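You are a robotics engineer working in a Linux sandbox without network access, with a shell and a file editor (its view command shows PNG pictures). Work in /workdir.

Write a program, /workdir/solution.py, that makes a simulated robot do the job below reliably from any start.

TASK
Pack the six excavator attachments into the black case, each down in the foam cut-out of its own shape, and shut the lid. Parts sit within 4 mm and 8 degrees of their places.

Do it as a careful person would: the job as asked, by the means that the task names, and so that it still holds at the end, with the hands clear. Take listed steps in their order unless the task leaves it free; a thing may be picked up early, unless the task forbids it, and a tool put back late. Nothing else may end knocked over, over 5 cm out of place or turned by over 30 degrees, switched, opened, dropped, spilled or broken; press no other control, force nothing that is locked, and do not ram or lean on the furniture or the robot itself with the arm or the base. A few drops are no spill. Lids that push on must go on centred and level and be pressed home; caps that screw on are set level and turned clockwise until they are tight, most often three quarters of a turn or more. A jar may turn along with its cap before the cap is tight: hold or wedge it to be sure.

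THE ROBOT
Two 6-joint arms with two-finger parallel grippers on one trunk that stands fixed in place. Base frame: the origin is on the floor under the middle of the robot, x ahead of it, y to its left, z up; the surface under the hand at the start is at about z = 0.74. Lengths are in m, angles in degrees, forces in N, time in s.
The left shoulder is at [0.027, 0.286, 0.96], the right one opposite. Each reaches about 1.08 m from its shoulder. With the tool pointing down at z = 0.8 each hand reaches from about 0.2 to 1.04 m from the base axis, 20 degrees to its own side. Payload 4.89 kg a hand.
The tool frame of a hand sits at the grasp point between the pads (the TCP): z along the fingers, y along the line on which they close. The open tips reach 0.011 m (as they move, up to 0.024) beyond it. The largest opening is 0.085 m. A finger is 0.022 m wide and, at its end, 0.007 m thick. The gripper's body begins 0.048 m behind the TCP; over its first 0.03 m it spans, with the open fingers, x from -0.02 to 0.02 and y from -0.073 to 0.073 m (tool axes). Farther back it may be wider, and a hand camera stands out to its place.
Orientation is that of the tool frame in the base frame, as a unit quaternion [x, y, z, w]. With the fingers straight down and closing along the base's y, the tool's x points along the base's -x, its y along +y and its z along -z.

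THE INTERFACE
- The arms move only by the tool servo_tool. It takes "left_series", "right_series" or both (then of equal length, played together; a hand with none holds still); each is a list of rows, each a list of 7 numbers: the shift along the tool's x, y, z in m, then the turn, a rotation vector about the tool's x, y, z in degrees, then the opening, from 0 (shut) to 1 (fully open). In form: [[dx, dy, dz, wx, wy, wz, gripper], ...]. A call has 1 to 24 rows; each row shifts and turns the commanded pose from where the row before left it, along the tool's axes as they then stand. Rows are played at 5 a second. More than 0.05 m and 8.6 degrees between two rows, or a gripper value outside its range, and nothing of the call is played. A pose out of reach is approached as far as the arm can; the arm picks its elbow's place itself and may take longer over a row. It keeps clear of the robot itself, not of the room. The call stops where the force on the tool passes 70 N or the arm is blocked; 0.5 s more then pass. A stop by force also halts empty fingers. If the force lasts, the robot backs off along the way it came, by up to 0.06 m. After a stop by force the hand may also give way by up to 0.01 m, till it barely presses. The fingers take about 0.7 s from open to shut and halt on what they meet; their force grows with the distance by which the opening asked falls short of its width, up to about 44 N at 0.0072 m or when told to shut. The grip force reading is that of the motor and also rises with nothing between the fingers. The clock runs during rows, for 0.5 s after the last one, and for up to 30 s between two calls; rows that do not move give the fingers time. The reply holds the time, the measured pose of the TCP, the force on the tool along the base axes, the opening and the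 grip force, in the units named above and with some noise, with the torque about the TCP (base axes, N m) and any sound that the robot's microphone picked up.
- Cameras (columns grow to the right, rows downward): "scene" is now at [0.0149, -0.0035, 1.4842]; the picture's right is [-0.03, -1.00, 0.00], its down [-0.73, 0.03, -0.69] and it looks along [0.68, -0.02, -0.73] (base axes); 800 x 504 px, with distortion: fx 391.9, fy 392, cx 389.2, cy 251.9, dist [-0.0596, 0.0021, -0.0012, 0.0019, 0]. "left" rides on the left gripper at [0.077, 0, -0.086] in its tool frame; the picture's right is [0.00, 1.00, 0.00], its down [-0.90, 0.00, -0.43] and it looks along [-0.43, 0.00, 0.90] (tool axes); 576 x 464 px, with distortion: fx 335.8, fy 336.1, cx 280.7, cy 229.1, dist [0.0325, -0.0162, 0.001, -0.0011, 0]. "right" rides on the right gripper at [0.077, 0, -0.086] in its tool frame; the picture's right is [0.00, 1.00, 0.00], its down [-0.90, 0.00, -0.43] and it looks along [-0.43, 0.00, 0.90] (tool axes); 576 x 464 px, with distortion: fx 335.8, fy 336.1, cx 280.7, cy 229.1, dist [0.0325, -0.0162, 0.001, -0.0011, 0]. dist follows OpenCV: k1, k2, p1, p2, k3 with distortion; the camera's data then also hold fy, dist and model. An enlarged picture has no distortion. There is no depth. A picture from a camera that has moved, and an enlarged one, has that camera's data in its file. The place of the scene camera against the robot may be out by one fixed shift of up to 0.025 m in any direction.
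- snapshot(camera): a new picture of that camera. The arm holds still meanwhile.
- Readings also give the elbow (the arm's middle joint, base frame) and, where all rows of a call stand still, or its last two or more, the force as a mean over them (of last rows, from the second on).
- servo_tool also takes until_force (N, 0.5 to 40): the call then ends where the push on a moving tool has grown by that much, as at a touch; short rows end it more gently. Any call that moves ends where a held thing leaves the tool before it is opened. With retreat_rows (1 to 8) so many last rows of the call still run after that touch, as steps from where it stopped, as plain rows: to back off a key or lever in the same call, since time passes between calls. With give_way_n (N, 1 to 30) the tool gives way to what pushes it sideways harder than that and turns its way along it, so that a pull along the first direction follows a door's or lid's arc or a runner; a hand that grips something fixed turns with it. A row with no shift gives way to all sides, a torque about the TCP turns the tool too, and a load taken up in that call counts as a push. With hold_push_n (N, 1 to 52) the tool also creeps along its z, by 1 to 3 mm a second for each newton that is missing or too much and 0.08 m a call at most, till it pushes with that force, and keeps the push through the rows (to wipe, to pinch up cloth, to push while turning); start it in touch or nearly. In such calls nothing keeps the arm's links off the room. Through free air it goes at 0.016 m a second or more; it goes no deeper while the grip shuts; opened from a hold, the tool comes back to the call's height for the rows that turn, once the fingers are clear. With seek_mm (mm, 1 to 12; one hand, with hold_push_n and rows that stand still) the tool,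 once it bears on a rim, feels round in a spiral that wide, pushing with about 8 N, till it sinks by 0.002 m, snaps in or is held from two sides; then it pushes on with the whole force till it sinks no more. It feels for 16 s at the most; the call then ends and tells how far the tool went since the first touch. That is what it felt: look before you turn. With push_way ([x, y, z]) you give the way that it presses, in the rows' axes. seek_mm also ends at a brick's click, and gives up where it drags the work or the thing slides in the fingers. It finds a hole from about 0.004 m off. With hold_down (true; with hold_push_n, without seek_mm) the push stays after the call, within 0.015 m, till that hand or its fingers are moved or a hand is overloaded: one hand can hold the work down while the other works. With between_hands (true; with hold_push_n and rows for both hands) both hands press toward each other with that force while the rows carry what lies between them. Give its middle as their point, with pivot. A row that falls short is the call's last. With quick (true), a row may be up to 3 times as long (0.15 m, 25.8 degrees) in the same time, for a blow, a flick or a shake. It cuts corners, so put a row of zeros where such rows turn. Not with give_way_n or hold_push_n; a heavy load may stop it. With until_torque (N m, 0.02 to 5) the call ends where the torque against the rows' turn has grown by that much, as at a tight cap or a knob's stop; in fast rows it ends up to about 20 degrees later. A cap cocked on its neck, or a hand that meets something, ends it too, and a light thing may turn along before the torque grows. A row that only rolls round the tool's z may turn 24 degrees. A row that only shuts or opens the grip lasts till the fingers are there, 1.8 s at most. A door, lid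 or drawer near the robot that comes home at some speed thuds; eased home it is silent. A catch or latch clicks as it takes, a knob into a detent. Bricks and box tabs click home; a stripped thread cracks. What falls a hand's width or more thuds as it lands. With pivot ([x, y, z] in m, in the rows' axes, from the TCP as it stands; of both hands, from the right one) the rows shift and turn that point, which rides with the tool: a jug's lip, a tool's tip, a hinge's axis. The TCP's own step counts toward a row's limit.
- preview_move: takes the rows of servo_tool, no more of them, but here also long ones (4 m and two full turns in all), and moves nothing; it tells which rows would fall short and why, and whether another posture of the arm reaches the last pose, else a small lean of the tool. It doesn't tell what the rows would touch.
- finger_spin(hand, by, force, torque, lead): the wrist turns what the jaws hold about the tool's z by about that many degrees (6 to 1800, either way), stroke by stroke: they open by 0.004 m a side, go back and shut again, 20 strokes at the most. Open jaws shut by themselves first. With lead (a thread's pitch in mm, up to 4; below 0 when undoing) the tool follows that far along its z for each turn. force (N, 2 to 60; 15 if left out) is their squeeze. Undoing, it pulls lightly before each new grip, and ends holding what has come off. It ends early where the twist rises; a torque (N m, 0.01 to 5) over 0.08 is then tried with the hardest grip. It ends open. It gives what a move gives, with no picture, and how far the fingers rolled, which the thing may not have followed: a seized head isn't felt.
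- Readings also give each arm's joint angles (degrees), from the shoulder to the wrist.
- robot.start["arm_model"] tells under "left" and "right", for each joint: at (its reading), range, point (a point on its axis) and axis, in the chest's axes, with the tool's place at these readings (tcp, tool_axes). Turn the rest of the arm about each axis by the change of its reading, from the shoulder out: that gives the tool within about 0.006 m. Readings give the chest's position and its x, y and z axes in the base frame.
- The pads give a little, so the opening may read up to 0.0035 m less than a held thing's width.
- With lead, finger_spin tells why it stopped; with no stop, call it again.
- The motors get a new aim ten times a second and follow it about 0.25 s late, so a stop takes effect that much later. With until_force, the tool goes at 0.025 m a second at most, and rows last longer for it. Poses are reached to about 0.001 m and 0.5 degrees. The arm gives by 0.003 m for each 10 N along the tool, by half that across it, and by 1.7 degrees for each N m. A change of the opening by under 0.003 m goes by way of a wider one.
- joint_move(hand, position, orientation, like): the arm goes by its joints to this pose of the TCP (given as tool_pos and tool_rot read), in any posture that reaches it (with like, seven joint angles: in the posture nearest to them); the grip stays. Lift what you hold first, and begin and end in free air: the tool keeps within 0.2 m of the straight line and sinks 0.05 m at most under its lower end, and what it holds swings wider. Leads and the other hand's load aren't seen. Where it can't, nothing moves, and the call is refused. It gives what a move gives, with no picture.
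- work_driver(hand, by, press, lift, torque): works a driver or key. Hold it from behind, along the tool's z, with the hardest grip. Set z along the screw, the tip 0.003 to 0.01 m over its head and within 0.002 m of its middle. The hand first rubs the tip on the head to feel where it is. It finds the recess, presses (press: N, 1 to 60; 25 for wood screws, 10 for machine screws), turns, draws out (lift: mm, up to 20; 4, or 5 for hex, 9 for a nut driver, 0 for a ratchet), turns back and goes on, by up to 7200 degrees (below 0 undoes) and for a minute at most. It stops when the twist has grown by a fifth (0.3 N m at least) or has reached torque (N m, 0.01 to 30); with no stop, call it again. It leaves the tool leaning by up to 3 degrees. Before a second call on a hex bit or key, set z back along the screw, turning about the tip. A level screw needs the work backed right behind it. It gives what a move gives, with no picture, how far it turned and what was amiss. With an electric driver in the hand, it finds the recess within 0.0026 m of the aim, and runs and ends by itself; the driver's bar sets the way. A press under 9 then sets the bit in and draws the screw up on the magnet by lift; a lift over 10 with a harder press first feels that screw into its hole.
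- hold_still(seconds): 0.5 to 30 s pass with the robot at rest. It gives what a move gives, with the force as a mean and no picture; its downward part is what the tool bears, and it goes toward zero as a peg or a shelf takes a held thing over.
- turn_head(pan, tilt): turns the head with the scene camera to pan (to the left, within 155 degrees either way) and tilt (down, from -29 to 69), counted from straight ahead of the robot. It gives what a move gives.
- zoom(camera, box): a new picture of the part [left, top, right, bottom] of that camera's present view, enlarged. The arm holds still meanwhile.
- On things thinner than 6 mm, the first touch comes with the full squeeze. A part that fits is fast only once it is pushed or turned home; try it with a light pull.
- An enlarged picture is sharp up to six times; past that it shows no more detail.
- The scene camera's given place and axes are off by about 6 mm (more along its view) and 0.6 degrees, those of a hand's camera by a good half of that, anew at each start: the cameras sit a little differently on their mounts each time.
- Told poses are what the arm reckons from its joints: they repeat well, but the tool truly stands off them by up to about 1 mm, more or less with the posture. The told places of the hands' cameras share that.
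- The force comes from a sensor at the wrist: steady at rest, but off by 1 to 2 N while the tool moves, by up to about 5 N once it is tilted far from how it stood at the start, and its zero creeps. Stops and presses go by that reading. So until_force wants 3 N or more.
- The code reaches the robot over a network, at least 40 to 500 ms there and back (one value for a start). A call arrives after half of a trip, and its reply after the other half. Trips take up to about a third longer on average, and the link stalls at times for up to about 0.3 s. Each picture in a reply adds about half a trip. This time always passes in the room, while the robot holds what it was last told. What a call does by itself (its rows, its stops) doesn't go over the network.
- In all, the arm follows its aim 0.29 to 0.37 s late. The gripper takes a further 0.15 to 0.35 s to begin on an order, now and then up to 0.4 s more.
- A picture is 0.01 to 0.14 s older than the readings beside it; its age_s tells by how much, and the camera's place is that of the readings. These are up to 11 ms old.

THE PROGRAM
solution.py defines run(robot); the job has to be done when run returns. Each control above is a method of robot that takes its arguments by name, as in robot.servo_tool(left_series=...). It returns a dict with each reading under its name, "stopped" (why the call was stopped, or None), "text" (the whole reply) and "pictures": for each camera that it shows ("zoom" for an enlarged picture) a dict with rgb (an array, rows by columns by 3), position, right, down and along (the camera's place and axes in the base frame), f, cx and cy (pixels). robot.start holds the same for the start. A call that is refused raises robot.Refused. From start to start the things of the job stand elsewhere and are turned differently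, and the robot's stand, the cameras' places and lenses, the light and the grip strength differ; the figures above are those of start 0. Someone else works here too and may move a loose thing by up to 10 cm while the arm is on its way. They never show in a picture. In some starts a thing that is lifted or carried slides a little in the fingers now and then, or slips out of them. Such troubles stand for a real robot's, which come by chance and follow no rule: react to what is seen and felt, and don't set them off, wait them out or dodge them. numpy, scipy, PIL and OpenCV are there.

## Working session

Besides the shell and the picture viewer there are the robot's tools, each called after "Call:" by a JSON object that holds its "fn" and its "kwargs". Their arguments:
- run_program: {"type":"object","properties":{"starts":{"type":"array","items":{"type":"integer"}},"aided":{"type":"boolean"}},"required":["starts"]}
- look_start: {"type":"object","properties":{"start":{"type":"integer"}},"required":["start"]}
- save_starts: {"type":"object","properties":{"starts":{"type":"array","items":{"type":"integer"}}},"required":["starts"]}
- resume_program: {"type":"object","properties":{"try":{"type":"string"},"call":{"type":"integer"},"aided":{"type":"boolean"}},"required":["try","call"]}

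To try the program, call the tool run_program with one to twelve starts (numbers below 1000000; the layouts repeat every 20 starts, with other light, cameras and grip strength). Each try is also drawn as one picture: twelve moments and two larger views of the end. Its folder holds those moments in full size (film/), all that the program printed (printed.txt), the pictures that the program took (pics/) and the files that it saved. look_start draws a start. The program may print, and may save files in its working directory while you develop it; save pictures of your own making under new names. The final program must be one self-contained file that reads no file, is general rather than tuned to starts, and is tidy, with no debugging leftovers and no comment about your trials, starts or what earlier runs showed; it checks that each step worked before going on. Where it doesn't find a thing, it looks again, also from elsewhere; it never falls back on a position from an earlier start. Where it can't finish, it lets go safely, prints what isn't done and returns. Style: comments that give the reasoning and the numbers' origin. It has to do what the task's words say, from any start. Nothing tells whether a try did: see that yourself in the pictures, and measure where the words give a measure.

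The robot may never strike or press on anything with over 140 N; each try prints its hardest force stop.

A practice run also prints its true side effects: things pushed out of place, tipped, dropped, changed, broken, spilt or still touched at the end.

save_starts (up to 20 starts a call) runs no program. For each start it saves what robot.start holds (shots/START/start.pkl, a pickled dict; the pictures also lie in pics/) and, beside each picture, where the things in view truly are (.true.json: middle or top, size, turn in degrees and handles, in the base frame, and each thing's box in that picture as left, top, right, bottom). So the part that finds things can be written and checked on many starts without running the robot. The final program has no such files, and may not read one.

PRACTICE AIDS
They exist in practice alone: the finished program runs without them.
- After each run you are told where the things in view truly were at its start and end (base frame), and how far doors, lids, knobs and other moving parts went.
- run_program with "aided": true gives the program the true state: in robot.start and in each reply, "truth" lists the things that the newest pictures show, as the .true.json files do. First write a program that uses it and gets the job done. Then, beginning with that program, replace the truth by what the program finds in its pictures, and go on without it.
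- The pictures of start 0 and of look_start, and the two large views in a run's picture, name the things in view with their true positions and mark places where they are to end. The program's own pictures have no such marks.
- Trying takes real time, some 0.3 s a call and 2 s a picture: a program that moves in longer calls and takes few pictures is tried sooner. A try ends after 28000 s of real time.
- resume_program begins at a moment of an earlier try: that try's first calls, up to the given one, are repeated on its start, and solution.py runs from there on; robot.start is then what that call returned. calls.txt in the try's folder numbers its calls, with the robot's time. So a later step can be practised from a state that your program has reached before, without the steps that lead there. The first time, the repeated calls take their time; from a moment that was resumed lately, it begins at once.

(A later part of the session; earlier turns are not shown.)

```bash
cd /workdir && sed -n 860,1400p solution.py
```

```text
# ------------------------------------------------------------------ the arms and their room

FULL_OPENING = 0.085
DOWN = frame(np.diag([-1.0, 1.0, -1.0]))  # the tool pointing down, its camera on the robot's side
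REACH_IN, LET_GO = 14 * MM, 6 * MM  # how much wider than a part the fingers go round it and leave it
RELAY_COST = 7.0  # setting a part down to take it anew counts as much as a gap of 8 mm in place of 20


def tip_reach(opening):
    """How far the fingertips pass the TCP: the 57 mm links swing them from 24 mm (shut) to 11 mm (open)."""
    return 0.0243 - 0.057 + np.sqrt(0.057 ** 2 - (opening / 2 - 0.006) ** 2)


FINGER_BALLS = 20  # so many of the hand's balls, the first, are the fingers themselves


def hand_balls(opening):
    """Balls (x, y, z, radius) in the tool frame that cover the gripper, read off pictures of its sides."""
    u, t, k = opening / 2 / MM, tip_reach(opening) / MM, opening / FULL_OPENING
    balls = [(x, s * (u + y), t, 0) for s in (1, -1) for x in (-11, 11) for y in (0, 7)]
    balls += [(x, s * (u + 6.5), t - z, 7) for s in (1, -1) for x in (-5, 5) for z in (11, 24, 37)]
    for s in (1, -1):
        outer = np.linspace((u + 22, t - 48), (55 + 9 * k, -62 - 24 * k), 4)
        inner = np.linspace((u + 6, t - 46), (13, -76), 3)
        balls += [(0, s * y, z, 9) for y, z in outer]
        balls += [(x, s * y, z, 8) for y, z in inner for x in (-11, 11)]
        balls += [(0, s * 22, -85, 21)]
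    balls += [(0, 0, -68, 21), (81, 0, -102, 21), (55, 0, -118, 10), (-42, 0, -95, 17), (-42, 0, -110, 17),
              (-41, 0, -177, 7)]
    balls += [(0, 0, z, 39.5) for z in range(-125, -270, -18)]
    return np.array(balls) * MM


# What a gripper may hide in the head's pictures, where its grey fingers could pass for the bucket.
GRIPPER = Shape([box(-30, 30, -75, 75, -130, 25)], 1.0)


def finger_shape(opening):
    """The fingers as the hand's own camera sees them: what they may hide."""
    u, t = opening / 2 / MM, tip_reach(opening) / MM
    prisms = [box(-21, 21, -45, 45, -100, -47)]
    for s in (1, -1):
        prisms += [box(-11.2, 11.2, s * u, s * (u + 13), t - 42, t),
                   Prism("x", -20, 20, [(s * (u - 3), t - 40), (s * (u + 30), t - 38), (s * 75, -90), (s * 5, -75)])]
    return Shape(prisms, 1.0)


class Arm:
    """Closed-form kinematics of one arm in the posture it starts in: elbow up, wrist towards the robot."""

    def __init__(self, model, chest):
        point, axis = np.array(model["point"]) + chest, np.array(model["axis"])

        def across(a, b):
            return np.linalg.norm(np.cross(point[a] - point[b], axis[1]))
        self.shoulder = np.r_[point[0, :2], point[1, 2]]
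        self.upper, self.fore = across(3, 1), across(4, 3)
        self.offset = (point[5] - point[0]) @ axis[1]
        self.wrist = abs((point[6] - point[5]) @ axis[5])
        self.tool = abs((np.array(model["tcp"]) + chest - point[5]) @ axis[6])

    def solve(self, tools):
        """For tool poses: reach to spare (m; below 0 if there is no sound posture), the last joint's
        angle and balls that cover the wrist, the forearm and the elbow."""
        z = tools[:, :3, 2]
        centre = tools[:, :3, 3] - self.tool * z
        d = centre - self.shoulder
        radius = np.maximum(np.hypot(d[:, 0], d[:, 1]), 0.15)
        heading = np.arctan2(d[:, 1], d[:, 0]) - np.arcsin(self.offset / radius)
        ahead = np.c_[np.cos(heading), np.sin(heading), 0 * heading]
        left = np.c_[-np.sin(heading), np.cos(heading), 0 * heading]
        link = unit(np.cross(z, left))
        wrist2 = centre - self.wrist * link
        wrist1 = wrist2 - self.offset * left
        span = wrist1 - self.shoulder
        length = np.linalg.norm(span, axis=1)
        spare = self.upper + self.fore - length
        cosine = np.clip((self.upper ** 2 + length ** 2 - self.fore ** 2) / (2 * self.upper * length), -1, 1)
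        way = unit(span)
        upper_arm = way * cosine[:, None] + np.cross(way, left) * np.sqrt(1 - cosine ** 2)[:, None]
        elbow = self.shoulder + self.upper * upper_arm
        roll = np.degrees(np.arctan2(-(tools[:, :3, 1] * link).sum(1), -(tools[:, :3, 0] * link).sum(1)))
        # Not sound: the last joint near its stop (175 degrees), the tool near the wrist's axis or folded
        # back on the forearm, or the arm folded up close to the trunk.
        sound = ((np.abs(roll) < 170) & (np.abs((z * left).sum(1)) < 0.8) & (length > 0.25)
                 & ((z * unit(wrist1 - elbow)).sum(1) > -0.6) & ((link * ahead).sum(1) > -0.2))
        outward = -np.sign(self.offset) * left
        # Generous radii, since the wrist's sensor does not feel what these links touch: the housings
        # are 79 to 116 mm thick and stand 55 mm past their joints.
        chains = [(centre, wrist2 - 0.02 * link, 8, 0.048), (wrist2, wrist1 + 0.02 * outward, 9, 0.05),
                  (wrist1, elbow, 16, 0.061), (elbow, elbow - 0.16 * outward, 4, 0.065)]
        balls = [np.c_[a + (b - a) * t, np.full(len(z), r)] for a, b, n, r in chains for t in np.linspace(0, 1, n)]
        return np.where(sound, spare, -1.0), roll, np.stack(balls, 1)


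class Obstacles:
    """Boxes (the bounds of prisms, each in its own frame) and the table's top."""

    def __init__(self, table_z, groups):
        self.table_z = table_z
        self.groups = []
        for pose, prisms in groups:
            lo, hi = (np.array([bound(p.corners, 0) for p in prisms]) for bound in (np.min, np.max))
            self.groups.append((inv(pose), (lo + hi) / 2, (hi - lo) / 2, lo.min(0), hi.max(0)))

    def room(self, balls, enough=0.03):
        """The gap between each ball and the nearest obstacle; gaps over enough are not told apart."""
        flat_balls = balls.reshape(-1, 4)
        gap = np.minimum(flat_balls[:, 2] - flat_balls[:, 3] - self.table_z, enough)
        for to_local, middle, half, lo, hi in self.groups:
            p = carry(to_local, flat_balls[:, :3])
            near = np.flatnonzero(np.maximum(lo - p, p - hi).max(1) < flat_balls[:, 3] + enough)
            d = np.abs(p[near, None] - middle) - half
            distance = np.linalg.norm(np.maximum(d, 0), axis=2) + np.minimum(d.max(2), 0)
            gap[near] = np.minimum(gap[near], distance.min(1) - flat_balls[near, 3])
        return gap.reshape(balls.shape[:-1])


def placed(tools, balls):
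    """The balls at each of the tool poses."""
    centres = np.einsum("nij,kj->nki", tools[:, :3, :3], balls[:, :3]) + tools[:, None, :3, 3]
    return np.concatenate([centres, np.broadcast_to(balls[:, 3:], centres.shape[:2] + (1,))], 2)


def grip_frame(grip, flip, lean):
    """The tool's pose in the part's frame. It may lean about the line on which the fingers close; the tips
    then go up by as much as their lower corner dips, and as far on, to keep the pads' touch centred."""
    lean_sine = np.sin(np.radians(lean))
    return (flat(grip.x * MM, grip.y * MM, grip.z * MM, grip.direction - 90 + flip) @ DOWN
            @ shift(11 * MM * lean_sine, 0, -11 * MM * abs(lean_sine)) @ turn("y", lean)
            @ shift(z=-tip_reach(grip.width * MM)))


def grips_all_round(part):
    """Grips from every side, for a part that has toppled: (tool pose in the part's frame, width, penalty).
    They close like its usual grips, or across its thickness, wherever the pads find two faces opposite."""
    shape, centre = part.shape, part.shape.centre()
    steps = np.arange(-shape.radius - 0.02, shape.radius + 0.02, 1.5 * MM)
    grid = np.array(list(itertools.product(steps, [0], steps)))
    bases = [turn("z", t) @ flat(grip.x * MM, grip.y * MM, centre[2], grip.direction - 90)
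             for grip in part.grips for t in part.turns if t < 180] + [shift(*centre) @ turn("x", 90)]
    for base in bases:
        ends = carry(base, grid - (0, 0.08, 0)), carry(base, grid + (0, 0.08, 0))
        # How far the part reaches to each side, along the closing line.
        faces = np.max([[prism.crossing(*ends[::s]) for s in (1, -1)] for prism in shape.prisms], 0) * 0.16 - 0.08
        for around, depth in itertools.product(range(0, 360, 15), (-10 * MM, -3 * MM, 4 * MM)):
            tips = turn("y", around) @ shift(z=depth)
            x, _, z = carry(inv(tips), grid).T
            pad, passed = (np.abs(x) < 11 * MM) & (z < 0), (np.abs(x) < 14 * MM) & (z < 3 * MM)
            reach = faces[:, pad].max(1)
            touch = pad & (z > -37 * MM) & (faces > reach[:, None] - 1.1 * MM).all(0)  # the pads give that much
            area, width = touch.sum() * 1.5 ** 2, reach.sum()  # square mm, m
            if area < 25 or not 0.015 < width < 0.07 or (faces[:, passed].max(1) > reach + 3 * MM).any():
                continue
            off_centre = np.linalg.norm((grid[touch].mean(0) - carry(inv(base), centre))[::2])
            for flip in (0, 180):
                tool = base @ tips @ shift(0, (reach[0] - reach[1]) / 2, -tip_reach(width)) @ turn("z", flip)
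                knuckles = placed(tool[None], hand_balls(width)[FINGER_BALLS:])
                if Obstacles(-1.0, [(np.eye(4), shape.prisms)]).room(knuckles).min() > 0:
                    yield tool, width, 200 / area + off_centre / 0.005


def landings(shape, downs):
    """Which directions in a shape point down when it has come to rest, if it is let go on a table with
    these pointing down. It tips until its centre sinks no more."""
    arms = shape.corners - shape.centre()
    for step in np.radians(np.geomspace(3, 0.3, 200)):
        lowest = arms[(downs @ arms.T).argmax(1)]
        downs = unit(downs - step * unit(lowest - (lowest * downs).sum(1, keepdims=True) * downs))
    return downs


class Turning:
    """How a part is got upright on a free table, in up to three moves. A part that is let go with a finger
    under it rolls off that finger, so the fingers have to be at its sides. One that lies on its long side
    is therefore first stood on its end. leaving and taking hold, for each grip and each attitude, what it
    costs to finish if the part is let go, or taken up, in that way."""

    def __init__(self, part):
        self.grips, self.attitudes = list(grips_all_round(part)), sides(2000)
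        downs, heights = -self.attitudes[:, 2, :3], self.attitudes[:, 2, 3:]
        heights[:, 0] = (downs @ part.shape.corners.T).max(1)
        ends, tree = landings(part.shape, downs), cKDTree(downs)
        fall = np.degrees(np.arccos(np.clip((ends * downs).sum(1), -1, 1)))
        self.upright = ends[:, 2] < -0.99
        holding = []
        for tool, width, penalty in self.grips:
            balls = placed(tool[None], hand_balls(width + REACH_IN))[0]
            gaps = heights - downs @ balls[:, :3].T - balls[:, 3]
            slope = np.degrees(np.arcsin(np.abs(downs @ tool[:3, 1])))  # of the line on which the fingers close
            lean = np.degrees(np.arccos(downs @ tool[:3, 2]))
            free = (gaps[:, :FINGER_BALLS].min(1) > 2 * MM) & (gaps[:, FINGER_BALLS:].min(1) > 9 * MM)
            cost = penalty / 2 + (slope / 18) ** 2 + (lean / 32) ** 2
            holding.append(np.where(free & (slope < 33) & (lean < 66), cost, np.inf))
        self.taking = np.full(np.shape(holding), np.inf)
        for _ in range(3):
            afterwards = np.where(self.upright, 0, RELAY_COST + self.taking.min(0)[tree.query(ends)[1]])
            # It has to land as planned from 7 degrees all round: those are the eight nearest directions.
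            self.leaving = np.array(holding) + ((fall / 10) ** 2 + afterwards)[tree.query(downs, 8)[1]].max(1)
            self.taking = holding + self.leaving.min(1, keepdims=True)


# ------------------------------------------------------------------ moving

class Setback(Exception):
    """A step did not work out. It can be tried again from what the cameras then show."""


def call(robot, control, **arguments):
    """The reply of one of the robot's controls. A refusal is a setback like any other."""
    try:
        return getattr(robot, control)(**arguments)
    except robot.Refused as refusal:
        raise Setback(f"{control} was refused: {refusal}") from None


def to_chart(tool, near_yaw):
    """A tool pose as place, yaw (the one nearest near_yaw) and lean. On straight lines in these six
    numbers a thing that is held level stays level."""
    turned = Rotation.from_matrix((tool @ DOWN)[:3, :3])
    yaw = near_yaw + wrap(2 * np.degrees(np.arctan2(*turned.as_quat()[2:])) - near_yaw)
    return np.r_[tool[:3, 3], yaw, np.degrees((Rotation.from_euler("z", -yaw, degrees=True) * turned).as_rotvec()[:2])]


def from_chart(q):
    """The tool poses for rows of such numbers."""
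    zero = np.zeros(len(q))
    turned = (Rotation.from_rotvec(np.radians(np.c_[zero, zero, q[:, 3]]))
              * Rotation.from_rotvec(np.radians(np.c_[q[:, 4:], zero])))
    tools = np.tile(np.eye(4), (len(q), 1, 1))
    tools[:, :3, :3], tools[:, :3, 3] = turned.as_matrix(), q[:, :3]
    return tools @ DOWN


def through(corners, step, degrees):
    """Points at most step and degrees apart on the lines through corners in the chart, without the first."""
    d = np.diff(corners, axis=0)
    turned = np.abs(d[:, 3]) + np.linalg.norm(d[:, 4:], axis=1)
    counts = np.maximum(np.linalg.norm(d[:, :3], axis=1) / step, turned / degrees)
    return np.vstack([np.linspace(a, b, 2 + int(count))[1:] for a, b, count in zip(corners, corners[1:], counts)])


class Space:
    """The room that one hand has, with its fingers at some opening and perhaps a load: (pose in the tool, shape)."""

    def __init__(self, arm, obstacles, opening, load=None):
        self.arm, self.obstacles, self.balls = arm, obstacles, hand_balls(opening)
        if load is not None:
            points = carry(load[0], load[1].points[::12])
            self.balls = np.r_[self.balls, np.c_[points, np.zeros(len(points))]]

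    def gaps(self, tools):
        """At each tool pose: the fingers' gap, that of all the rest, the reach to spare and the last joint's angle."""
        tools = np.reshape(tools, (-1, 4, 4))
        spare, roll, links = self.arm.solve(tools)
        gaps = self.obstacles.room(np.concatenate([placed(tools, self.balls), links], 1), 0.06)
        return gaps[:, :FINGER_BALLS].min(1), gaps[:, FINGER_BALLS:].min(1), spare, roll

    def room(self, tools, excused=False):
        """The least gap at each tool pose, or -1 where the arm cannot take it soundly, unless that is excused."""
        fingers, rest, spare, _ = self.gaps(tools)
        return np.where((spare > 3 * MM) | excused, np.minimum(fingers, rest), -1.0)

    def strain(self, tools):
        """How awkward each tool pose is, from 0 to infinite. The fingers are placed to 1 mm and may come that
        near to things; the rest needs 7 mm and should have 20. Spare reach leaves room for corrections."""
        fingers, rest, spare, roll = self.gaps(tools)
        cost = (np.maximum(0, 5 - fingers / MM) + np.maximum(0, 20 - rest / MM) * 0.6
                + np.maximum(0, 35 - spare / MM) * 0.2 + (roll / 130) ** 2)
< truncated lines 270-296 >
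...turn self.clear(through(corners, 0.012, 5)).all()

    def cost(self, a, b, weighted=True):
        """The length of legs, with a degree for a mm; rising or sinking and each corner count extra."""
        d, weight = b - a, 1
        if self.hazard and weighted:  # a load that falls aslant is likelier to topple
            q = np.linspace(a, b, 15)[1::2]
            weight = (self.hazard(q[..., :3]) + ((q[..., 4:] - self.ends[1, 4:]) ** 2).sum(-1) / 12 ** 2).mean(0)
        return weight * np.linalg.norm(d * np.repeat((1, 0.001), 3), axis=-1) + 2 * np.abs(d[..., 2]) + 0.005

    def network(self):
        """Poses over and behind both ends and on a grid, each in a few attitudes, and the legs between them.
        A tool that leans far may have to stand up before it can turn."""
        ends, table_z = self.ends, self.space.obstacles.table_z
        places = [tool[:3, 3] + (0, 0, up) - back * tool[:3, 2] for tool in from_chart(ends)
                  for up, back in ((0.015, 0), (0.03, 0), (0.06, 0), (0.12, 0), (0, 0.04), (0, 0.1), (0, 0.2))]
        low = max(ends[:, 2].min(), table_z + 0.06)
        heights = np.r_[low + np.array([0, 0.028, 0.05]), table_z + np.array([0.17, 0.25, 0.33, 0.41])]
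        places += itertools.product(np.arange(0.35, 1.0, 0.08), np.arange(-0.48, 0.5, 0.08), heights)
        attitudes = [*ends[:, 3:], ends[:, 3:].mean(0), *((q[3], 0, 0) for q in ends if np.hypot(*q[4:]) > 35)]
        nodes = np.array([np.r_[place, attitude] for attitude in attitudes for place in places])
        nodes = np.r_[ends, nodes[self.clear(nodes)]]
        legs = cKDTree(nodes[:, :3]).query_pairs(0.25, output_type="ndarray")
        d = nodes[legs[:, 0]] - nodes[legs[:, 1]]
        length, turned = np.linalg.norm(d[:, :3], axis=1), d[:, 3:].any(1)
        return nodes, legs[(legs[:, 0] < 2) | (length < np.where(turned, 1e-6, 0.125))]

    def search(self, nodes, legs, weighted=False):
        """The cheapest way through a network. Only the legs that it would use are checked."""
        graph, checked = csr_matrix((self.cost(*nodes[legs.T], weighted), legs.T), (len(nodes),) * 2), set()
        while True:
            before = dijkstra(graph, directed=False, indices=0, return_predecessors=True)[1]
            if before[1] < 0:
                raise Setback("a hand has no free way")
            path = [1]
            while path[0]:
                path.insert(0, before[path[0]])
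            legs = {tuple(sorted(leg)) for leg in zip(path, path[1:])} - checked
            checked |= legs
            blocked = [leg for leg in legs if not self.free(nodes[list(leg)])]
            if not blocked:
                return nodes[path]
            for leg in blocked:
                graph[leg] = np.inf

    def total(self, corners):
        return self.cost(corners[:-1], corners[1:]).sum()

    def cut_short(self, corners):
        """Leaves out the corners that are not needed."""
        for k in range(len(corners) - 1, 0, -1):
            leg = corners[[0, k]]
            if k == 1 or (self.total(leg) < 1.01 * self.total(corners[:k + 1]) and self.free(leg)):
                return np.r_[corners[:1], self.cut_short(corners[k:])]
        return corners

    def drawn_in(self, corners):
        """The grid is coarse, and there may be only 7 cm of table in front of the lid. So the corners are shaken,
        a few at a time, and stay where the way is still free and costs less."""
        corners = np.r_[corners[:1], through(corners, 0.1, 90)]
        random = np.random.default_rng(0)
        for size in np.geomspace(1.5, 0.4, 1500 * (len(corners) > 2)):
            first = random.integers(len(corners) - 2)
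            stretch = corners[first:first + random.integers(3, 6)]
            trial = stretch.copy()
            trial[1:-1] += size * random.normal(size=6) * (0.012, 0.012, 0.004, 12, 5, 5) * (random.random(6) < 0.6)
            if self.total(trial) < self.total(stretch) - 0.003 and self.free(trial):
                stretch[:] = trial
        return corners

    def corners(self):
        """The way, as its corners in the chart."""
        if not self.hazard:
            return self.ends if self.free(self.ends) else self.cut_short(self.search(*self.network()))
        # Which side of the lid is best shows only when the ways have been drawn in.
        network = self.network()
        ways = [self.drawn_in(self.cut_short(self.search(*network, weighted))) for weighted in (False, True)]
        return self.cut_short(min(ways, key=self.total))


class Hand:
    """One arm with its gripper and camera. pose and opening are the last readings; aim and asked the last orders."""

    def __init__(self, robot, name):
        self.robot, self.name = robot, name
        self.side = 1 if name == "left" else -1
        self.arm = Arm(robot.start["arm_model"][name], np.array(robot.start["chest position"]))
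        self.read(robot.start)
        self.aim, self.asked = self.pose, min(self.opening, FULL_OPENING)
        self.camera = Camera(name, robot.start["pictures"][name], self.pose)
        self.track = []  # the places that it has been sent to

    def read(self, reply):
        axes = Rotation.from_quat(reply[self.name + "_tool_rot"]).as_matrix()
        self.pose = frame(axes, reply[self.name + "_tool_pos"])
        self.opening = reply[self.name + "_opening"]

    def play(self, tools, openings=None, **options):
        """One row for each tool pose, and one more to come to rest. Tells whether it got to the last."""
        openings = [self.asked] * len(tools) if openings is None else list(openings)
        steps = list(zip([*tools, tools[-1]], [*openings, openings[-1]]))
        for first in range(0, len(steps), 24):  # the most rows that a call takes
            rows, aim = [], self.aim
            for tool, opening in steps[first:first + 24]:
                step = untwist(inv(aim) @ tool)
                # What passes a row's limits (50 mm, 8.6 degrees) is left to the next row.
                step /= max(1, np.linalg.norm(step[:3]) / 0.0495, np.linalg.norm(step[3:]) / np.radians(8.5))
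                rows.append(np.r_[step[:3], np.degrees(step[3:]), min(1.0, opening / FULL_OPENING)].tolist())
                aim = aim @ twist(step)
                self.track.append(tool[:2, 3])
            reply = call(self.robot, "servo_tool", **{self.name + "_series": rows}, **options)
            self.read(reply)
            self.asked = opening
            # Rows count from the last aim, which the arm meets to 1 mm and 0.5 degrees. If it is
            # farther off, or was stopped, the aim is taken from the readings.
            distance, angle = apart(self.pose, aim)
            self.aim = frame((self.pose if angle > 0.7 else aim)[:3, :3],
                             (self.pose if distance > 1.3 * MM or reply["stopped"] else aim)[:3, 3])
            if reply["stopped"] or distance > 0.012 or angle > 3 or "leant on" in reply["text"]:
                return False
        return True

    def move(self, tool, step=0.04, **options):
        """A short, straight move."""
        start = to_chart(self.aim, 0)
        return self.play(from_chart(through([start, to_chart(tool, start[3])], step, 8)), **options)

    def follow(self, corners, step):
        """Each corner is given twice, so that the arm, which lags, does not cut it."""
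        if not self.play(from_chart(through(np.repeat(corners, 2, 0)[1:-1], step, 8))):
            raise Setback(f"the {self.name} hand was stopped on its way")

    def travel(self, goal, space, margin=0.02):
        """Takes the empty hand to goal, round whatever is in the way."""
        try:
            corners = Route(space, self.aim, goal, margin).corners()
        except Setback:  # it may have come here through a narrower gap
            corners = Route(space, self.aim, goal, 0.01).corners()
        self.follow(corners, 0.048)  # just under a row's limit

    def fingers(self, opening):
        """Opens or shuts, and gives the fingers time: they start late by up to 0.75 s."""
        self.play([self.aim] * 3, [opening] * 3)

    def holding(self):
        """Shut fingers that are still apart have a part between them: the thinnest hold is 22 mm."""
        return self.asked == 0 and self.opening > 8 * MM

    def look(self, points=None):
        """A picture from the hand's camera, enlarged to these points if any are given."""
        reply = call(self.robot, "zoom", camera=self.name, box=self.camera.box(self.pose, points))
        return View(reply["pictures"]["zoom"], self.camera, [(self.pose, finger_shape(self.opening))])

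    def boxes(self):
        """The hand, wrist and forearm as obstacles for the other hand."""
        links = self.arm.solve(self.pose[None])[2][0]
        groups = [placed(self.pose[None], hand_balls(self.opening))[0]] + np.array_split(links, 8)
        bounds = [np.c_[(g[:, :3] - g[:, 3:]).min(0), (g[:, :3] + g[:, 3:]).max(0)] / MM for g in groups]
        return [box(*b.ravel()) for b in bounds]


# ------------------------------------------------------------------ the job

HIGH = 0.41  # over the table: the hands are then 13 cm above the open lid
STAND_OFF = 0.055  # from a grip back to where the hand looks at the part; the tips are over the tallest part
# Forces (N) that end a move. The reading is off by up to 2 N while the tool moves; the lid bears 3 N on a finger.
LANDING, BUMP, JAM = 5, 6, 20
LEANS = range(-40, 46, 5)  # of the tool about the line between the pads, to reach farther or to keep off the lid
# Where there is no room to come square on, the pads may meet a part askew: it rights itself as they close.
CANTS = (0, 4, -4, 8, -8)
# Places from which a hand looks over its half of the table: x, y to its own side, height, lean to the middle.
LOOKOUTS = [(0.66, 0.34, HIGH, 0), (0.66, 0.17, HIGH, 10), (0.8, 0.33, 0.34, 12), (0.48, 0.2, HIGH, 0),
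            (0.55, 0.48, HIGH, 0)]

# A way to move a part: the tool's poses at both ends, the part's pose in the tool, and whether it is
# only set down on the table, to be taken anew. Failures are counted under key.
Move = namedtuple("Move", "cost hand key width pick place held relay")


def lid_sweep(case, start, edge, slopes, swivel):
    """Lid angles, tool poses and openings that take the lid down with an edge (0: front, 1 or -1: a side) loose
    between the fingers. One finger pushes it until its own weight takes over, at about 70 degrees; then it rests
    on the other's pad. slopes are the tool's angles to the lid when that is open, half shut and shut: at the end
    the lower pad is a ramp, which lets the edge down as it draws away. swivel brings the start within reach."""
    rests = np.array([(0, 0), (7.5, 0), (LIP[2] - LID_FRONT, LIP[4])]) * MM  # wall and lip: inwards, upwards
    if edge == 0:  # the lip lets the fingertip stay outside the case, and go on 4 mm past the end
        origin, last, depths = shift(y=LID_FRONT * MM), -1.1, ((3, 16), (-1 * MM, 15 * MM))
    else:  # the fingertip has to leave the gap when that is 7 mm
        origin, last = flat(edge * RIM_OUTSIDE[0] * MM, -0.17, 0, edge * 90), 2.4
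        rests, depths = rests[:2], ((3, 6, 18), (5 * MM, 14 * MM, 22 * MM))
    # The last rows are 1 mm long, so that the lid comes home without a thud.
    angles = np.r_[np.arange(start, last + 11, -2.5), last + np.arange(10, 3, -1), last + np.linspace(3, 0, 13)]
    pads, needs = [], []  # the lower fingertip's frame, and the opening that the lid needs from there
    for angle in angles:
        slope = np.radians(np.interp(angle, (last, 55, LID_OPEN), slopes[::-1]))
        aside = swivel * np.sin(np.radians(min(angle, 90))) ** 2
        along, across = np.array([np.cos(slope), -np.sin(slope)]), np.array([np.sin(slope), np.cos(slope)])
        top = np.array([0, LID_THICK * MM])
        under = (rests @ across).min() - np.interp(angle, (75, 90), (0, 4 * MM))
        depth = max(0, top @ along) + np.interp(angle, *depths)
        corner = depth + 11 * MM * abs(np.sin(np.radians(aside)))  # the deeper corner of a fingertip
        over = max(top @ across, (top[1] + corner * np.sin(slope)) / np.cos(slope))  # the top's edge or its face
        pad = frame(np.c_[(-1, 0, 0), (0, *across), (0, *along)], (0, *(along * depth + across * under)))
        pads.append(lid_frame(case, angle) @ origin @ pad @ turn("y", aside))
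        needs.append(over - under + 6 * MM)
    outwards = -(case @ origin)[:3, 1]
    pads += [shift(*outwards * away) @ shift(z=-abs(edge) * min(away, 6 * MM)) @ pads[-1]
             for away in np.arange(1, 17) * MM]
    angles = np.r_[angles, np.zeros(16)].clip(0)
    # The opening changes once at most: small changes go by way of a wider one, which would drop the edge.
    early, late = np.max(needs, where=angles[:len(needs)] >= min(start, 48), initial=0), max(needs)
    openings = np.where((angles > 58) & (late - early > 6 * MM), early, late)
    return angles, np.array([pad @ shift(0, o / 2, -tip_reach(o)) for pad, o in zip(pads, openings)]), openings


class Job:
    """What is known of the table, and the steps of the job."""

    def __init__(self, robot):
        self.robot = robot
        self.hands = [Hand(robot, name) for name in HANDS]
        self.head = Camera("scene", robot.start["pictures"]["scene"])
        self.table_z, self.case, self.lid = TABLE_Z, None, LID_OPEN
        self.packed = {}  # the poses, in the case, of the parts that are down in it
        self.where = {}  # the poses of the other parts, as last seen
        self.trodden = []  # places where parts have lain: there is table under and between them
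        self.trail = defaultdict(list)  # for each part, the places where it has lain or been carried
        self.failures = Counter()  # of (part, hand, grip)
        self.left_end = 0.49  # of the job's share of the table; the left arm's own width at the least

    # -------------------------------------------------------------- what stands where

    def things(self, but=None, packed=True):
        """(pose, shape) of the lid and of the parts."""
        poses = {**self.where, **{name: self.case @ pose for name, pose in self.packed.items() if packed}}
        return [(lid_frame(self.case, self.lid), LID)] + [
            (poses[p.name], p.shape) for p in PARTS if p.name in poses and p is not but]

    def other_work(self):
        """The table to the left of the job, as an obstacle. Other work stands there, half a metre from the case and
        12 cm or more from the parts: trays 45 mm high and, behind them, screwdrivers in a stand, 230 mm high."""
        self.left_end = max(self.left_end, self.case[1, 3] + 0.49, *(pose[1, 3] + 0.12 for pose in self.where.values()))
        return shift(0, self.left_end, self.table_z), [box(400, 600, 0, 900, 0, 45), box(600, 1400, 0, 900, 0, 230)]

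    def obstacles(self, hand, but=None, lid=True):
        """What hand has to keep off. With None for hand, the other arm is left out: it will make way."""
```

```bash
cd /workdir && sed -n 1400,1720p solution.py
```

```text
        """What hand has to keep off. With None for hand, the other arm is left out: it will make way."""
        other = [(np.eye(4), h.boxes()) for h in self.hands if hand not in (h, None)]
        if self.case is None:  # then anything up to the lid's height may be anywhere
            return Obstacles(self.table_z + 0.27, other)
        return Obstacles(self.table_z, other + [self.other_work(), (self.case, BASE_BOXES)]
                         + [(lid_frame(self.case, self.lid), LID_BOXES)] * lid
                         + [(pose, shape.prisms) for pose, shape in self.things(but)[1:]])

    def ground(self):
        """What must be table: all between the case and the places where parts have lain, and behind the case.
        The table's near edge may run right in front of them."""
        return ConvexHull([*self.trodden, *(pose[:2, 3] for pose in self.where.values()),
                           *carry(self.case, BASE.corners)[:, :2], *(self.case[:2, 3] + rect(0.3, 0.45, -0.3, 0.3))])

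    def hazard(self, ground, points):
        """How bad it is to lose a part at these places; 1 low over open table. Near the ground's edge it may
        fall off the table, from high up it bounces far, and on the case's rim it topples. The numbers are
        weights: a cm of height over 8 cm counts 1, the rim 2, and the ground's very edge 8."""
        height = np.maximum(0, points[..., 2] - self.table_z - 0.08)
        return (1 + 12 * np.logaddexp(0, beyond(ground, points) / 0.017) + 100 * height
                + 2 * (np.abs(off_case(self.case, points)) < 0.025))

    def space(self, hand, but=None, load=None):
        return Space(hand.arm, self.obstacles(hand, but), hand.opening, load)

    def rest(self, hand):
        """Takes a hand up and out to its own side."""
        pose = flat(0.42, 0.56 * hand.side, self.table_z + HIGH, -45 * hand.side) @ DOWN
        if apart(hand.pose, pose)[0] > 0.02:
            hand.travel(pose, self.space(hand), 0.03)

    def make_way(self, hand):
        """Only one hand works at a time; the other goes to rest."""
        for other in self.hands:
            if other is not hand:
                self.rest(other)

    # -------------------------------------------------------------- looking

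    def head_view(self):
        """The head's picture of the table."""
        corners = [(*(WORK_MIDDLE + (WORK_HALF - 0.06) * s), self.table_z + z)
                   for s in itertools.product((1, -1), repeat=2) for z in (0, 0.05)]
        reply = call(self.robot, "zoom", camera="scene", box=self.head.box(np.eye(4), corners))
        return View(reply["pictures"]["zoom"], self.head, [(hand.pose, GRIPPER) for hand in self.hands])

    def table_views(self):
        """Pictures of the table from one place after another, for as long as they are asked for."""
        yield self.head_view()
        for x, y, height, lean in LOOKOUTS:
            for hand in self.hands:
                pose = flat(x, y * hand.side, self.table_z + height, -90 * hand.side) @ DOWN @ turn("y", -lean)
                if y < 0.3 or self.case is not None:
                    self.make_way(hand)
                space = self.space(hand)
                if space.room(pose)[0] > 0.025:
                    hand.travel(pose, space, 0.03)
                    yield hand.look()

    def views_of(self, points, distances):
        """Pictures of these points: up to three from each hand, the nearer first, with as many of them in
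        sight and the hand turned as many ways as can be."""
        middle, blockers = points.mean(0), self.things()[:1]
        for hand in sorted(self.hands, key=lambda h: np.linalg.norm(h.pose[:3, 3] - middle)):
            space, fingers, best = Space(hand.arm, self.obstacles(None), hand.opening), finger_shape(hand.opening), {}
            for yaw, lean, distance in itertools.product(range(-150, 151, 30), (0, 15, -15), distances):
                tool = turn("z", yaw) @ DOWN @ turn("y", lean)
                # The points go a little above the picture's middle, clear of the fingers.
                tool[:3, 3] = middle - carry(tool @ hand.camera.mount, (0, -0.12 * distance, distance))
                if space.room(tool)[0] > 0.04:
                    pixels = hand.camera.pixels(tool, points)
                    shown = ((pixels > 0) & (pixels < hand.camera.size)).all(1) & ~hidden(
                        points, (tool @ hand.camera.mount)[:3, 3], blockers + [(tool, fingers)])
                    if yaw not in best or shown.mean() - 0.3 * distance > best[yaw][0]:
                        best[yaw] = shown.mean() - 0.3 * distance, tool

            def merit(yaws):
                return 2 * min(best[yaw][0] for yaw in yaws) - abs(np.exp(1j * np.radians(yaws)).mean())
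            for yaw in sorted(max(itertools.combinations(best, min(3, len(best))), key=merit) if best else (),
                              key=lambda yaw: yaw * hand.side):
                self.make_way(hand)
                hand.travel(best[yaw][1], self.space(hand), 0.035)
                yield hand.look(middle + 1.5 * (points - middle))

    def case_views(self):
        grid = itertools.product(np.linspace(-0.14, 0.14, 9), np.linspace(-0.09, 0.09, 7), [FOAM * MM])
        return self.views_of(carry(self.case, list(grid)), (0.29, 0.36))

    def case_in(self, view, near=None):
        """The case's pose if the picture shows enough of it, else None."""
        result = find_case(view, Foam(self.packed), self.table_z, near)
        return result.pose if result.support > 0.55 and result.seen > 200 else None

    def follow_case(self, view, guess, blockers=()):
        """The case's pose as a close picture shows it. It is light and may have been nudged."""
        result = fit([view], Foam(self.packed), guess, spread((1.5, 1.5, 0.5), (0.1, 0.1, 0.5)), 3 * MM,
                     [*self.things(packed=False), *blockers])
        if result.support < 0.58 or apart(result.pose, guess)[0] > 4 * MM:
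            raise Setback("the case is not where it was")
        if apart(result.pose, self.case)[0] > 2 * MM:  # less may be the arm's own error
            self.case = level(result.pose, self.table_z)
        return result.pose

    def survey(self):
        """Finds the case, measures it and the cameras' places, and notes the parts that were in sight."""
        for hand in self.hands:
            hand.move(shift(z=max(0.0, self.table_z + HIGH - hand.pose[2, 3])) @ hand.aim)
        views, cases = [], []
        for view in self.table_views():
            views.append(view)
            cases.append(self.case_in(view))
            if len(views) >= 3 and any(case is not None for case in cases):
                break
        else:
            raise Setback("the open case was not found")
        self.case = level([case for case in cases if case is not None][-1], self.table_z)
        sightings = []
        for view in self.case_views():
            case = self.case_in(view, self.case)
            if case is not None:
                result = fit([view], Foam(self.packed), case, spread(5, 2), 2 * MM, self.things())
                sightings.append((view, result.pose))
        # If the case was moved meanwhile, only the later pictures count.
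        sightings = [(view, pose) for view, pose in sightings if apart(pose, sightings[-1][1])[0] < 0.02]
        if len(sightings) < 3 or len({view.camera for view, _ in sightings}) < len(HANDS):
            raise Setback("the case could not be measured")
        self.case = calibrate(sightings, self.table_z)
        self.table_z = self.case[2, 3]
        if cases[0] is not None:  # the head's camera is off by as much as it misplaced the case
            self.head.fix = inv(views[0].told) @ self.case @ inv(cases[0]) @ views[0].pose
        for part in PARTS:
            finds = [find for find in (self.sight(view, part) for view in views) if find]
            if finds:
                self.where[part.name] = max(finds, key=lambda f: f.merit).pose

    def sight(self, view, part, middle=WORK_MIDDLE, half=WORK_HALF):
        """The part as this picture shows it standing upright, or None."""
        lid = self.things()[:1]
        places = blobs(view, part, self.case, lid, middle, half)[:4]
        finds = [find_part(view, part, place, self.case, lid)[0] for place in places]
        finds = [f for f in finds if f.merit > 1.0 and f.support > 0.55 and tilt_of(f.pose) < 15]
        return max(finds, key=lambda f: f.merit, default=None)

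    def inspect(self, part, place):
        """Looks closely at a place for the part, however it lies. A wrong pose may fit one picture, but not three."""
        around = np.r_[ring(*place, part.shape.radius + 0.015), ring(*place, 0.02)]
        views = list(itertools.islice(self.views_of(np.insert(around, 2, self.table_z + 0.025, 1), (0.2, 0.26)), 3))
        lid = self.things()[:1]
        finds = [(find.merit, find.pose) for view in views
                 for spot in blobs(view, part, self.case, lid, place, 0.11)[:2]
                 for find in find_part(view, part, spot, self.case, lid, any_way=True) if find.merit > 0.8]
        fits = [refine(views, part, pose, self.case, self.things()) for _, pose in leading(finds, 8, 10, 0.008)]
        best = max(fits, key=lambda f: f.support - tilt_of(f.pose) / 2500, default=None)
        if best and best.support > 0.55:
            self.where[part.name] = best.pose

    def lost(self):
        return [part for part in PARTS if part.name not in self.packed and part.name not in self.where]

    def search(self):
        """Looks from place after place until it is known where every part is. A part that fell may have
        toppled, so patches of its colour are looked at closely, if within a bounce or a roll of its trail."""
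        tried = defaultdict(list)
        for view in itertools.chain(self.table_views(), self.case_views()):
            for part in self.lost():
                find = self.sight(view, part)
                if find and (find.merit > 1.15 or not self.trail[part.name]):
                    self.where[part.name] = find.pose
                    continue
                places = blobs(view, part, self.case, self.things()[:1], WORK_MIDDLE, WORK_HALF)
                for place in sorted(places, key=lambda p: nearest(p, self.trail[part.name])):
                    if (part in self.lost() and nearest(place, self.trail[part.name]) < 0.16
                            and nearest(place, tried[part.name]) > 0.04):
                        tried[part.name].append(place)
                        self.inspect(part, place)
            if not self.lost():
                return

    def seated(self, view, case, part):
        """The part's pose in the case if the picture shows it down in its cut-out, within the 4 mm and 8 degrees
        asked for; else None. An empty cut-out has much the same edges, so the colour counts too."""
        seat, blockers = case @ part.seat, self.things(part) + [(case, BASE)]
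        result = fit([view], part.shape, seat, spread(1.5, (2, 2, 3)), 3 * MM, blockers)
        likeness = Clues(view, part, seat[:2, 3], case, self.things()[:1]).judge(result.pose)
        distance, angle = apart(result.pose, seat)
        if (result.support + 0.3 * likeness > 0.75 and distance < 3.2 * MM
                and (tilt_of(result.pose) if part.name == "magnet" else angle) < 6):
            on_floor = fit([view], part.shape, seat, spread((1, 1, 0.1), (0.1, 0.1, 2)), 2.5 * MM, blockers)
            return inv(case) @ on_floor.pose
        return None

    def review(self):
        """Looks where the case stands now and which parts are down in it."""
        confirmed, seen = {}, False
        for view in self.case_views():
            case = self.case_in(view, self.case)
            if case is not None:
                with suppress(Setback):
                    case, seen = self.follow_case(view, level(case, self.table_z)), True
                    poses = {part.name: self.seated(view, case, part) for part in PARTS if part.name not in self.where}
                    confirmed.update({name: pose for name, pose in poses.items() if pose is not None})
            if seen and confirmed.keys() >= self.packed.keys():
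                break
        if not seen:
            raise Setback("the case is not where it was")
        self.packed = confirmed

    # -------------------------------------------------------------- choosing a move

    def rate(self, part, pose, taking, cants=(0,)):
        """For each hand, grip, flip and lean: the tool's pose to take the part from pose or to leave it
        there, and how awkward that is."""
        obstacles, tools, costs = self.obstacles(None, part), [], []
        for hand, grip in itertools.product(self.hands, part.grips):
            space = Space(hand.arm, obstacles, grip.width * MM + (REACH_IN if taking else LET_GO))
            grips = np.array([grip_frame(grip, flip, lean) for flip in (0, 180) for lean in LEANS])
            tips = shift(z=tip_reach(grip.width * MM))
            at = np.array([pose @ turn("z", t) @ grips @ tips @ turn("x", cant) @ inv(tips)
                           for t in part.turns for cant in cants])
            stages = [at, shift(z=0.02) @ at, at @ shift(z=-STAND_OFF) if taking else shift(z=0.04) @ at]
            cost = space.strain(stages).max(0) + 1.2 * np.abs(np.resize(cants, (len(at), 1)))
            best = cost.argmin(0), np.arange(len(grips))
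            tools += list(at[best])
            costs += list(cost[best])
        return np.array(tools), np.array(costs)

    def bias(self, hand, pick):
        """A hand keeps to its own side, and to where it already stands."""
        distance, angle = apart(pick @ shift(z=-STAND_OFF), hand.pose)
        return 2 - 4 * hand.side * pick[1, 3] - 2 * (distance < 0.03 and angle < 12)

    def spots(self, part, roll=0.0):
        """Places on free table, where both hands reach well, at which the part could be set down and roll a little.
        The robot faces the table squarely, so the whole rectangle round the known ground will do."""
        ground, obstacles = self.ground(), self.obstacles(None, part)
        x0, y0 = np.maximum(ground.min_bound + roll, (0.4, -0.5))
        x1, y1 = np.minimum(ground.max_bound - roll, (0.9, 0.5))
        grid = np.array(list(itertools.product(np.arange(x0, x1, 0.02), np.arange(y0, y1, 0.02))))
        # A ball stands for the part, 10 mm off other things.
        obstacles.table_z = 0.0
        balls = np.c_[grid, np.tile((self.table_z + 0.03, part.shape.radius + roll), (len(grid), 1))]
        grid = grid[obstacles.room(balls) > 0.01]
        merits = -np.abs(grid[:, 1]) - np.maximum(grid[:, 0], 0.55) - 2 * np.maximum(beyond(ground, grid), -0.06)
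        places = [shift(*xy, self.table_z) for xy in grid]
        return [place for _, place in leading(zip(merits, places), 10, distance=0.07)]

    def level_moves(self, part):
        """The best move to the cut-out, and, if that is awkward, moves to spots from which it goes better."""
        holds = list(itertools.product(self.hands, part.grips, (0, 180), LEANS))
        keys = [(part.name, hand.name, grip) for hand, grip, _, _ in holds]
        # Leaning pads touch less of the part, and past -30 degrees the camera sees the cut-outs very flat.
        own = np.array([grip.penalty + lean ** 2 / 150 + max(0, -30 - lean) + 4 * self.failures[key]
                        for key, (_, grip, _, lean) in zip(keys, holds)])
        picks, to_pick = self.rate(part, self.where[part.name], True, CANTS)
        to_pick += own + [self.bias(hand, pick) for (hand, *_), pick in zip(holds, picks)]
        if np.isinf(to_pick).all():
            return []

        def best(places, costs, relay):
            k = costs.argmin()
            hand, grip, flip, lean = holds[k]
            held = inv(grip_frame(grip, flip, lean))
            return Move(costs[k], hand, keys[k], grip.width * MM, picks[k], places[k], held, relay)
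        places, to_place = self.rate(part, self.case @ part.seat, False)
        moves = [best(places, to_pick + to_place, False)]
        if moves[0].cost > to_pick.min() + (own + to_place).min() + RELAY_COST:
            for spot, yaw in itertools.product(self.spots(part), np.arange(0, 360 / len(part.turns), 45)):
                tools, at_spot = self.rate(part, spot @ turn("z", yaw), True)
                afterwards = (own + at_spot + to_place).min() + min(5, self.hazard(self.ground(), spot[:3, 3]) / 3)
                moves.append(best(tools, to_pick + at_spot + RELAY_COST + afterwards, True))
        return moves

    def turning_moves(self, part):
        """Moves for a part that has toppled: it is gripped as it lies, turned, and set down on a free spot.
        If it is not upright then, it has to face so that a hand can take it for the next turn."""
        pose, obstacles, turning = self.where[part.name], self.obstacles(None, part), Turning(part)
        headings = np.array([spot @ turn("z", yaw) for spot in self.spots(part, 0.02) for yaw in range(0, 360, 30)])
        if not len(headings):
            return []

        def strain(hand, k, poses):
            tool, width, _ = turning.grips[k]
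            stages = [poses @ tool, poses @ tool @ shift(z=-STAND_OFF)]
            return 0.6 * Space(hand.arm, obstacles, width + REACH_IN).strain(stages).max(0)

        @lru_cache(None)
        def next_turn(i):
            costs = turning.taking[:, i]
            return np.min([strain(hand, k, headings @ turning.attitudes[i]) + costs[k] - costs.min()
                           for k in costs.argsort()[:6] for hand in self.hands], 0)
        options, moves = [], []
        for (k, (tool, _, penalty)), hand in itertools.product(enumerate(turning.grips), self.hands):
            lean = 180 - tilt_of(pose @ tool)
            if lean < 75:
                cost = (strain(hand, k, pose) + penalty / 2 + (lean / 32) ** 2 + self.bias(hand, pose @ tool)
                        + 6 * self.failures[part.name, hand.name, k] + 2 * RELAY_COST)
                options += [(cost + turning.leaving[k, i], hand, k, i) for i in turning.leaving[k].argsort()[:2]]
        for cost, hand, k, i in sorted(options, key=lambda option: option[0])[:40]:
            if np.isfinite(cost):
                (tool, width, _), goals = turning.grips[k], headings @ turning.attitudes[i]
                costs = (strain(hand, k, goals) + (0 if turning.upright[i] else next_turn(i))
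                         + self.hazard(self.ground(), headings[:, :3, 3])
                         + [np.dot(apart(goal, pose), (3, 1 / 90)) for goal in goals])
                moves.append(Move(cost + costs.min(), hand, (part.name, hand.name, k), width, pose @ tool,
                                  goals[costs.argmin()] @ tool, inv(tool), True))
        return moves

    def choose(self, part):
        """The least awkward next move for a part."""
        moves = self.level_moves(part)
        if not moves or (tilt_of(self.where[part.name]) > 15 and min(move.cost for move in moves) > 25):
            moves += self.turning_moves(part)
        move = min(moves, key=lambda m: m.cost, default=None)
        if move is None or np.isinf(move.cost):
            del self.where[part.name]  # it may have been seen wrongly
            raise Setback(f"no hand has room to take the {part.name} to its place")
        return move

    # -------------------------------------------------------------- one part

    def find_again(self, view, part):
```

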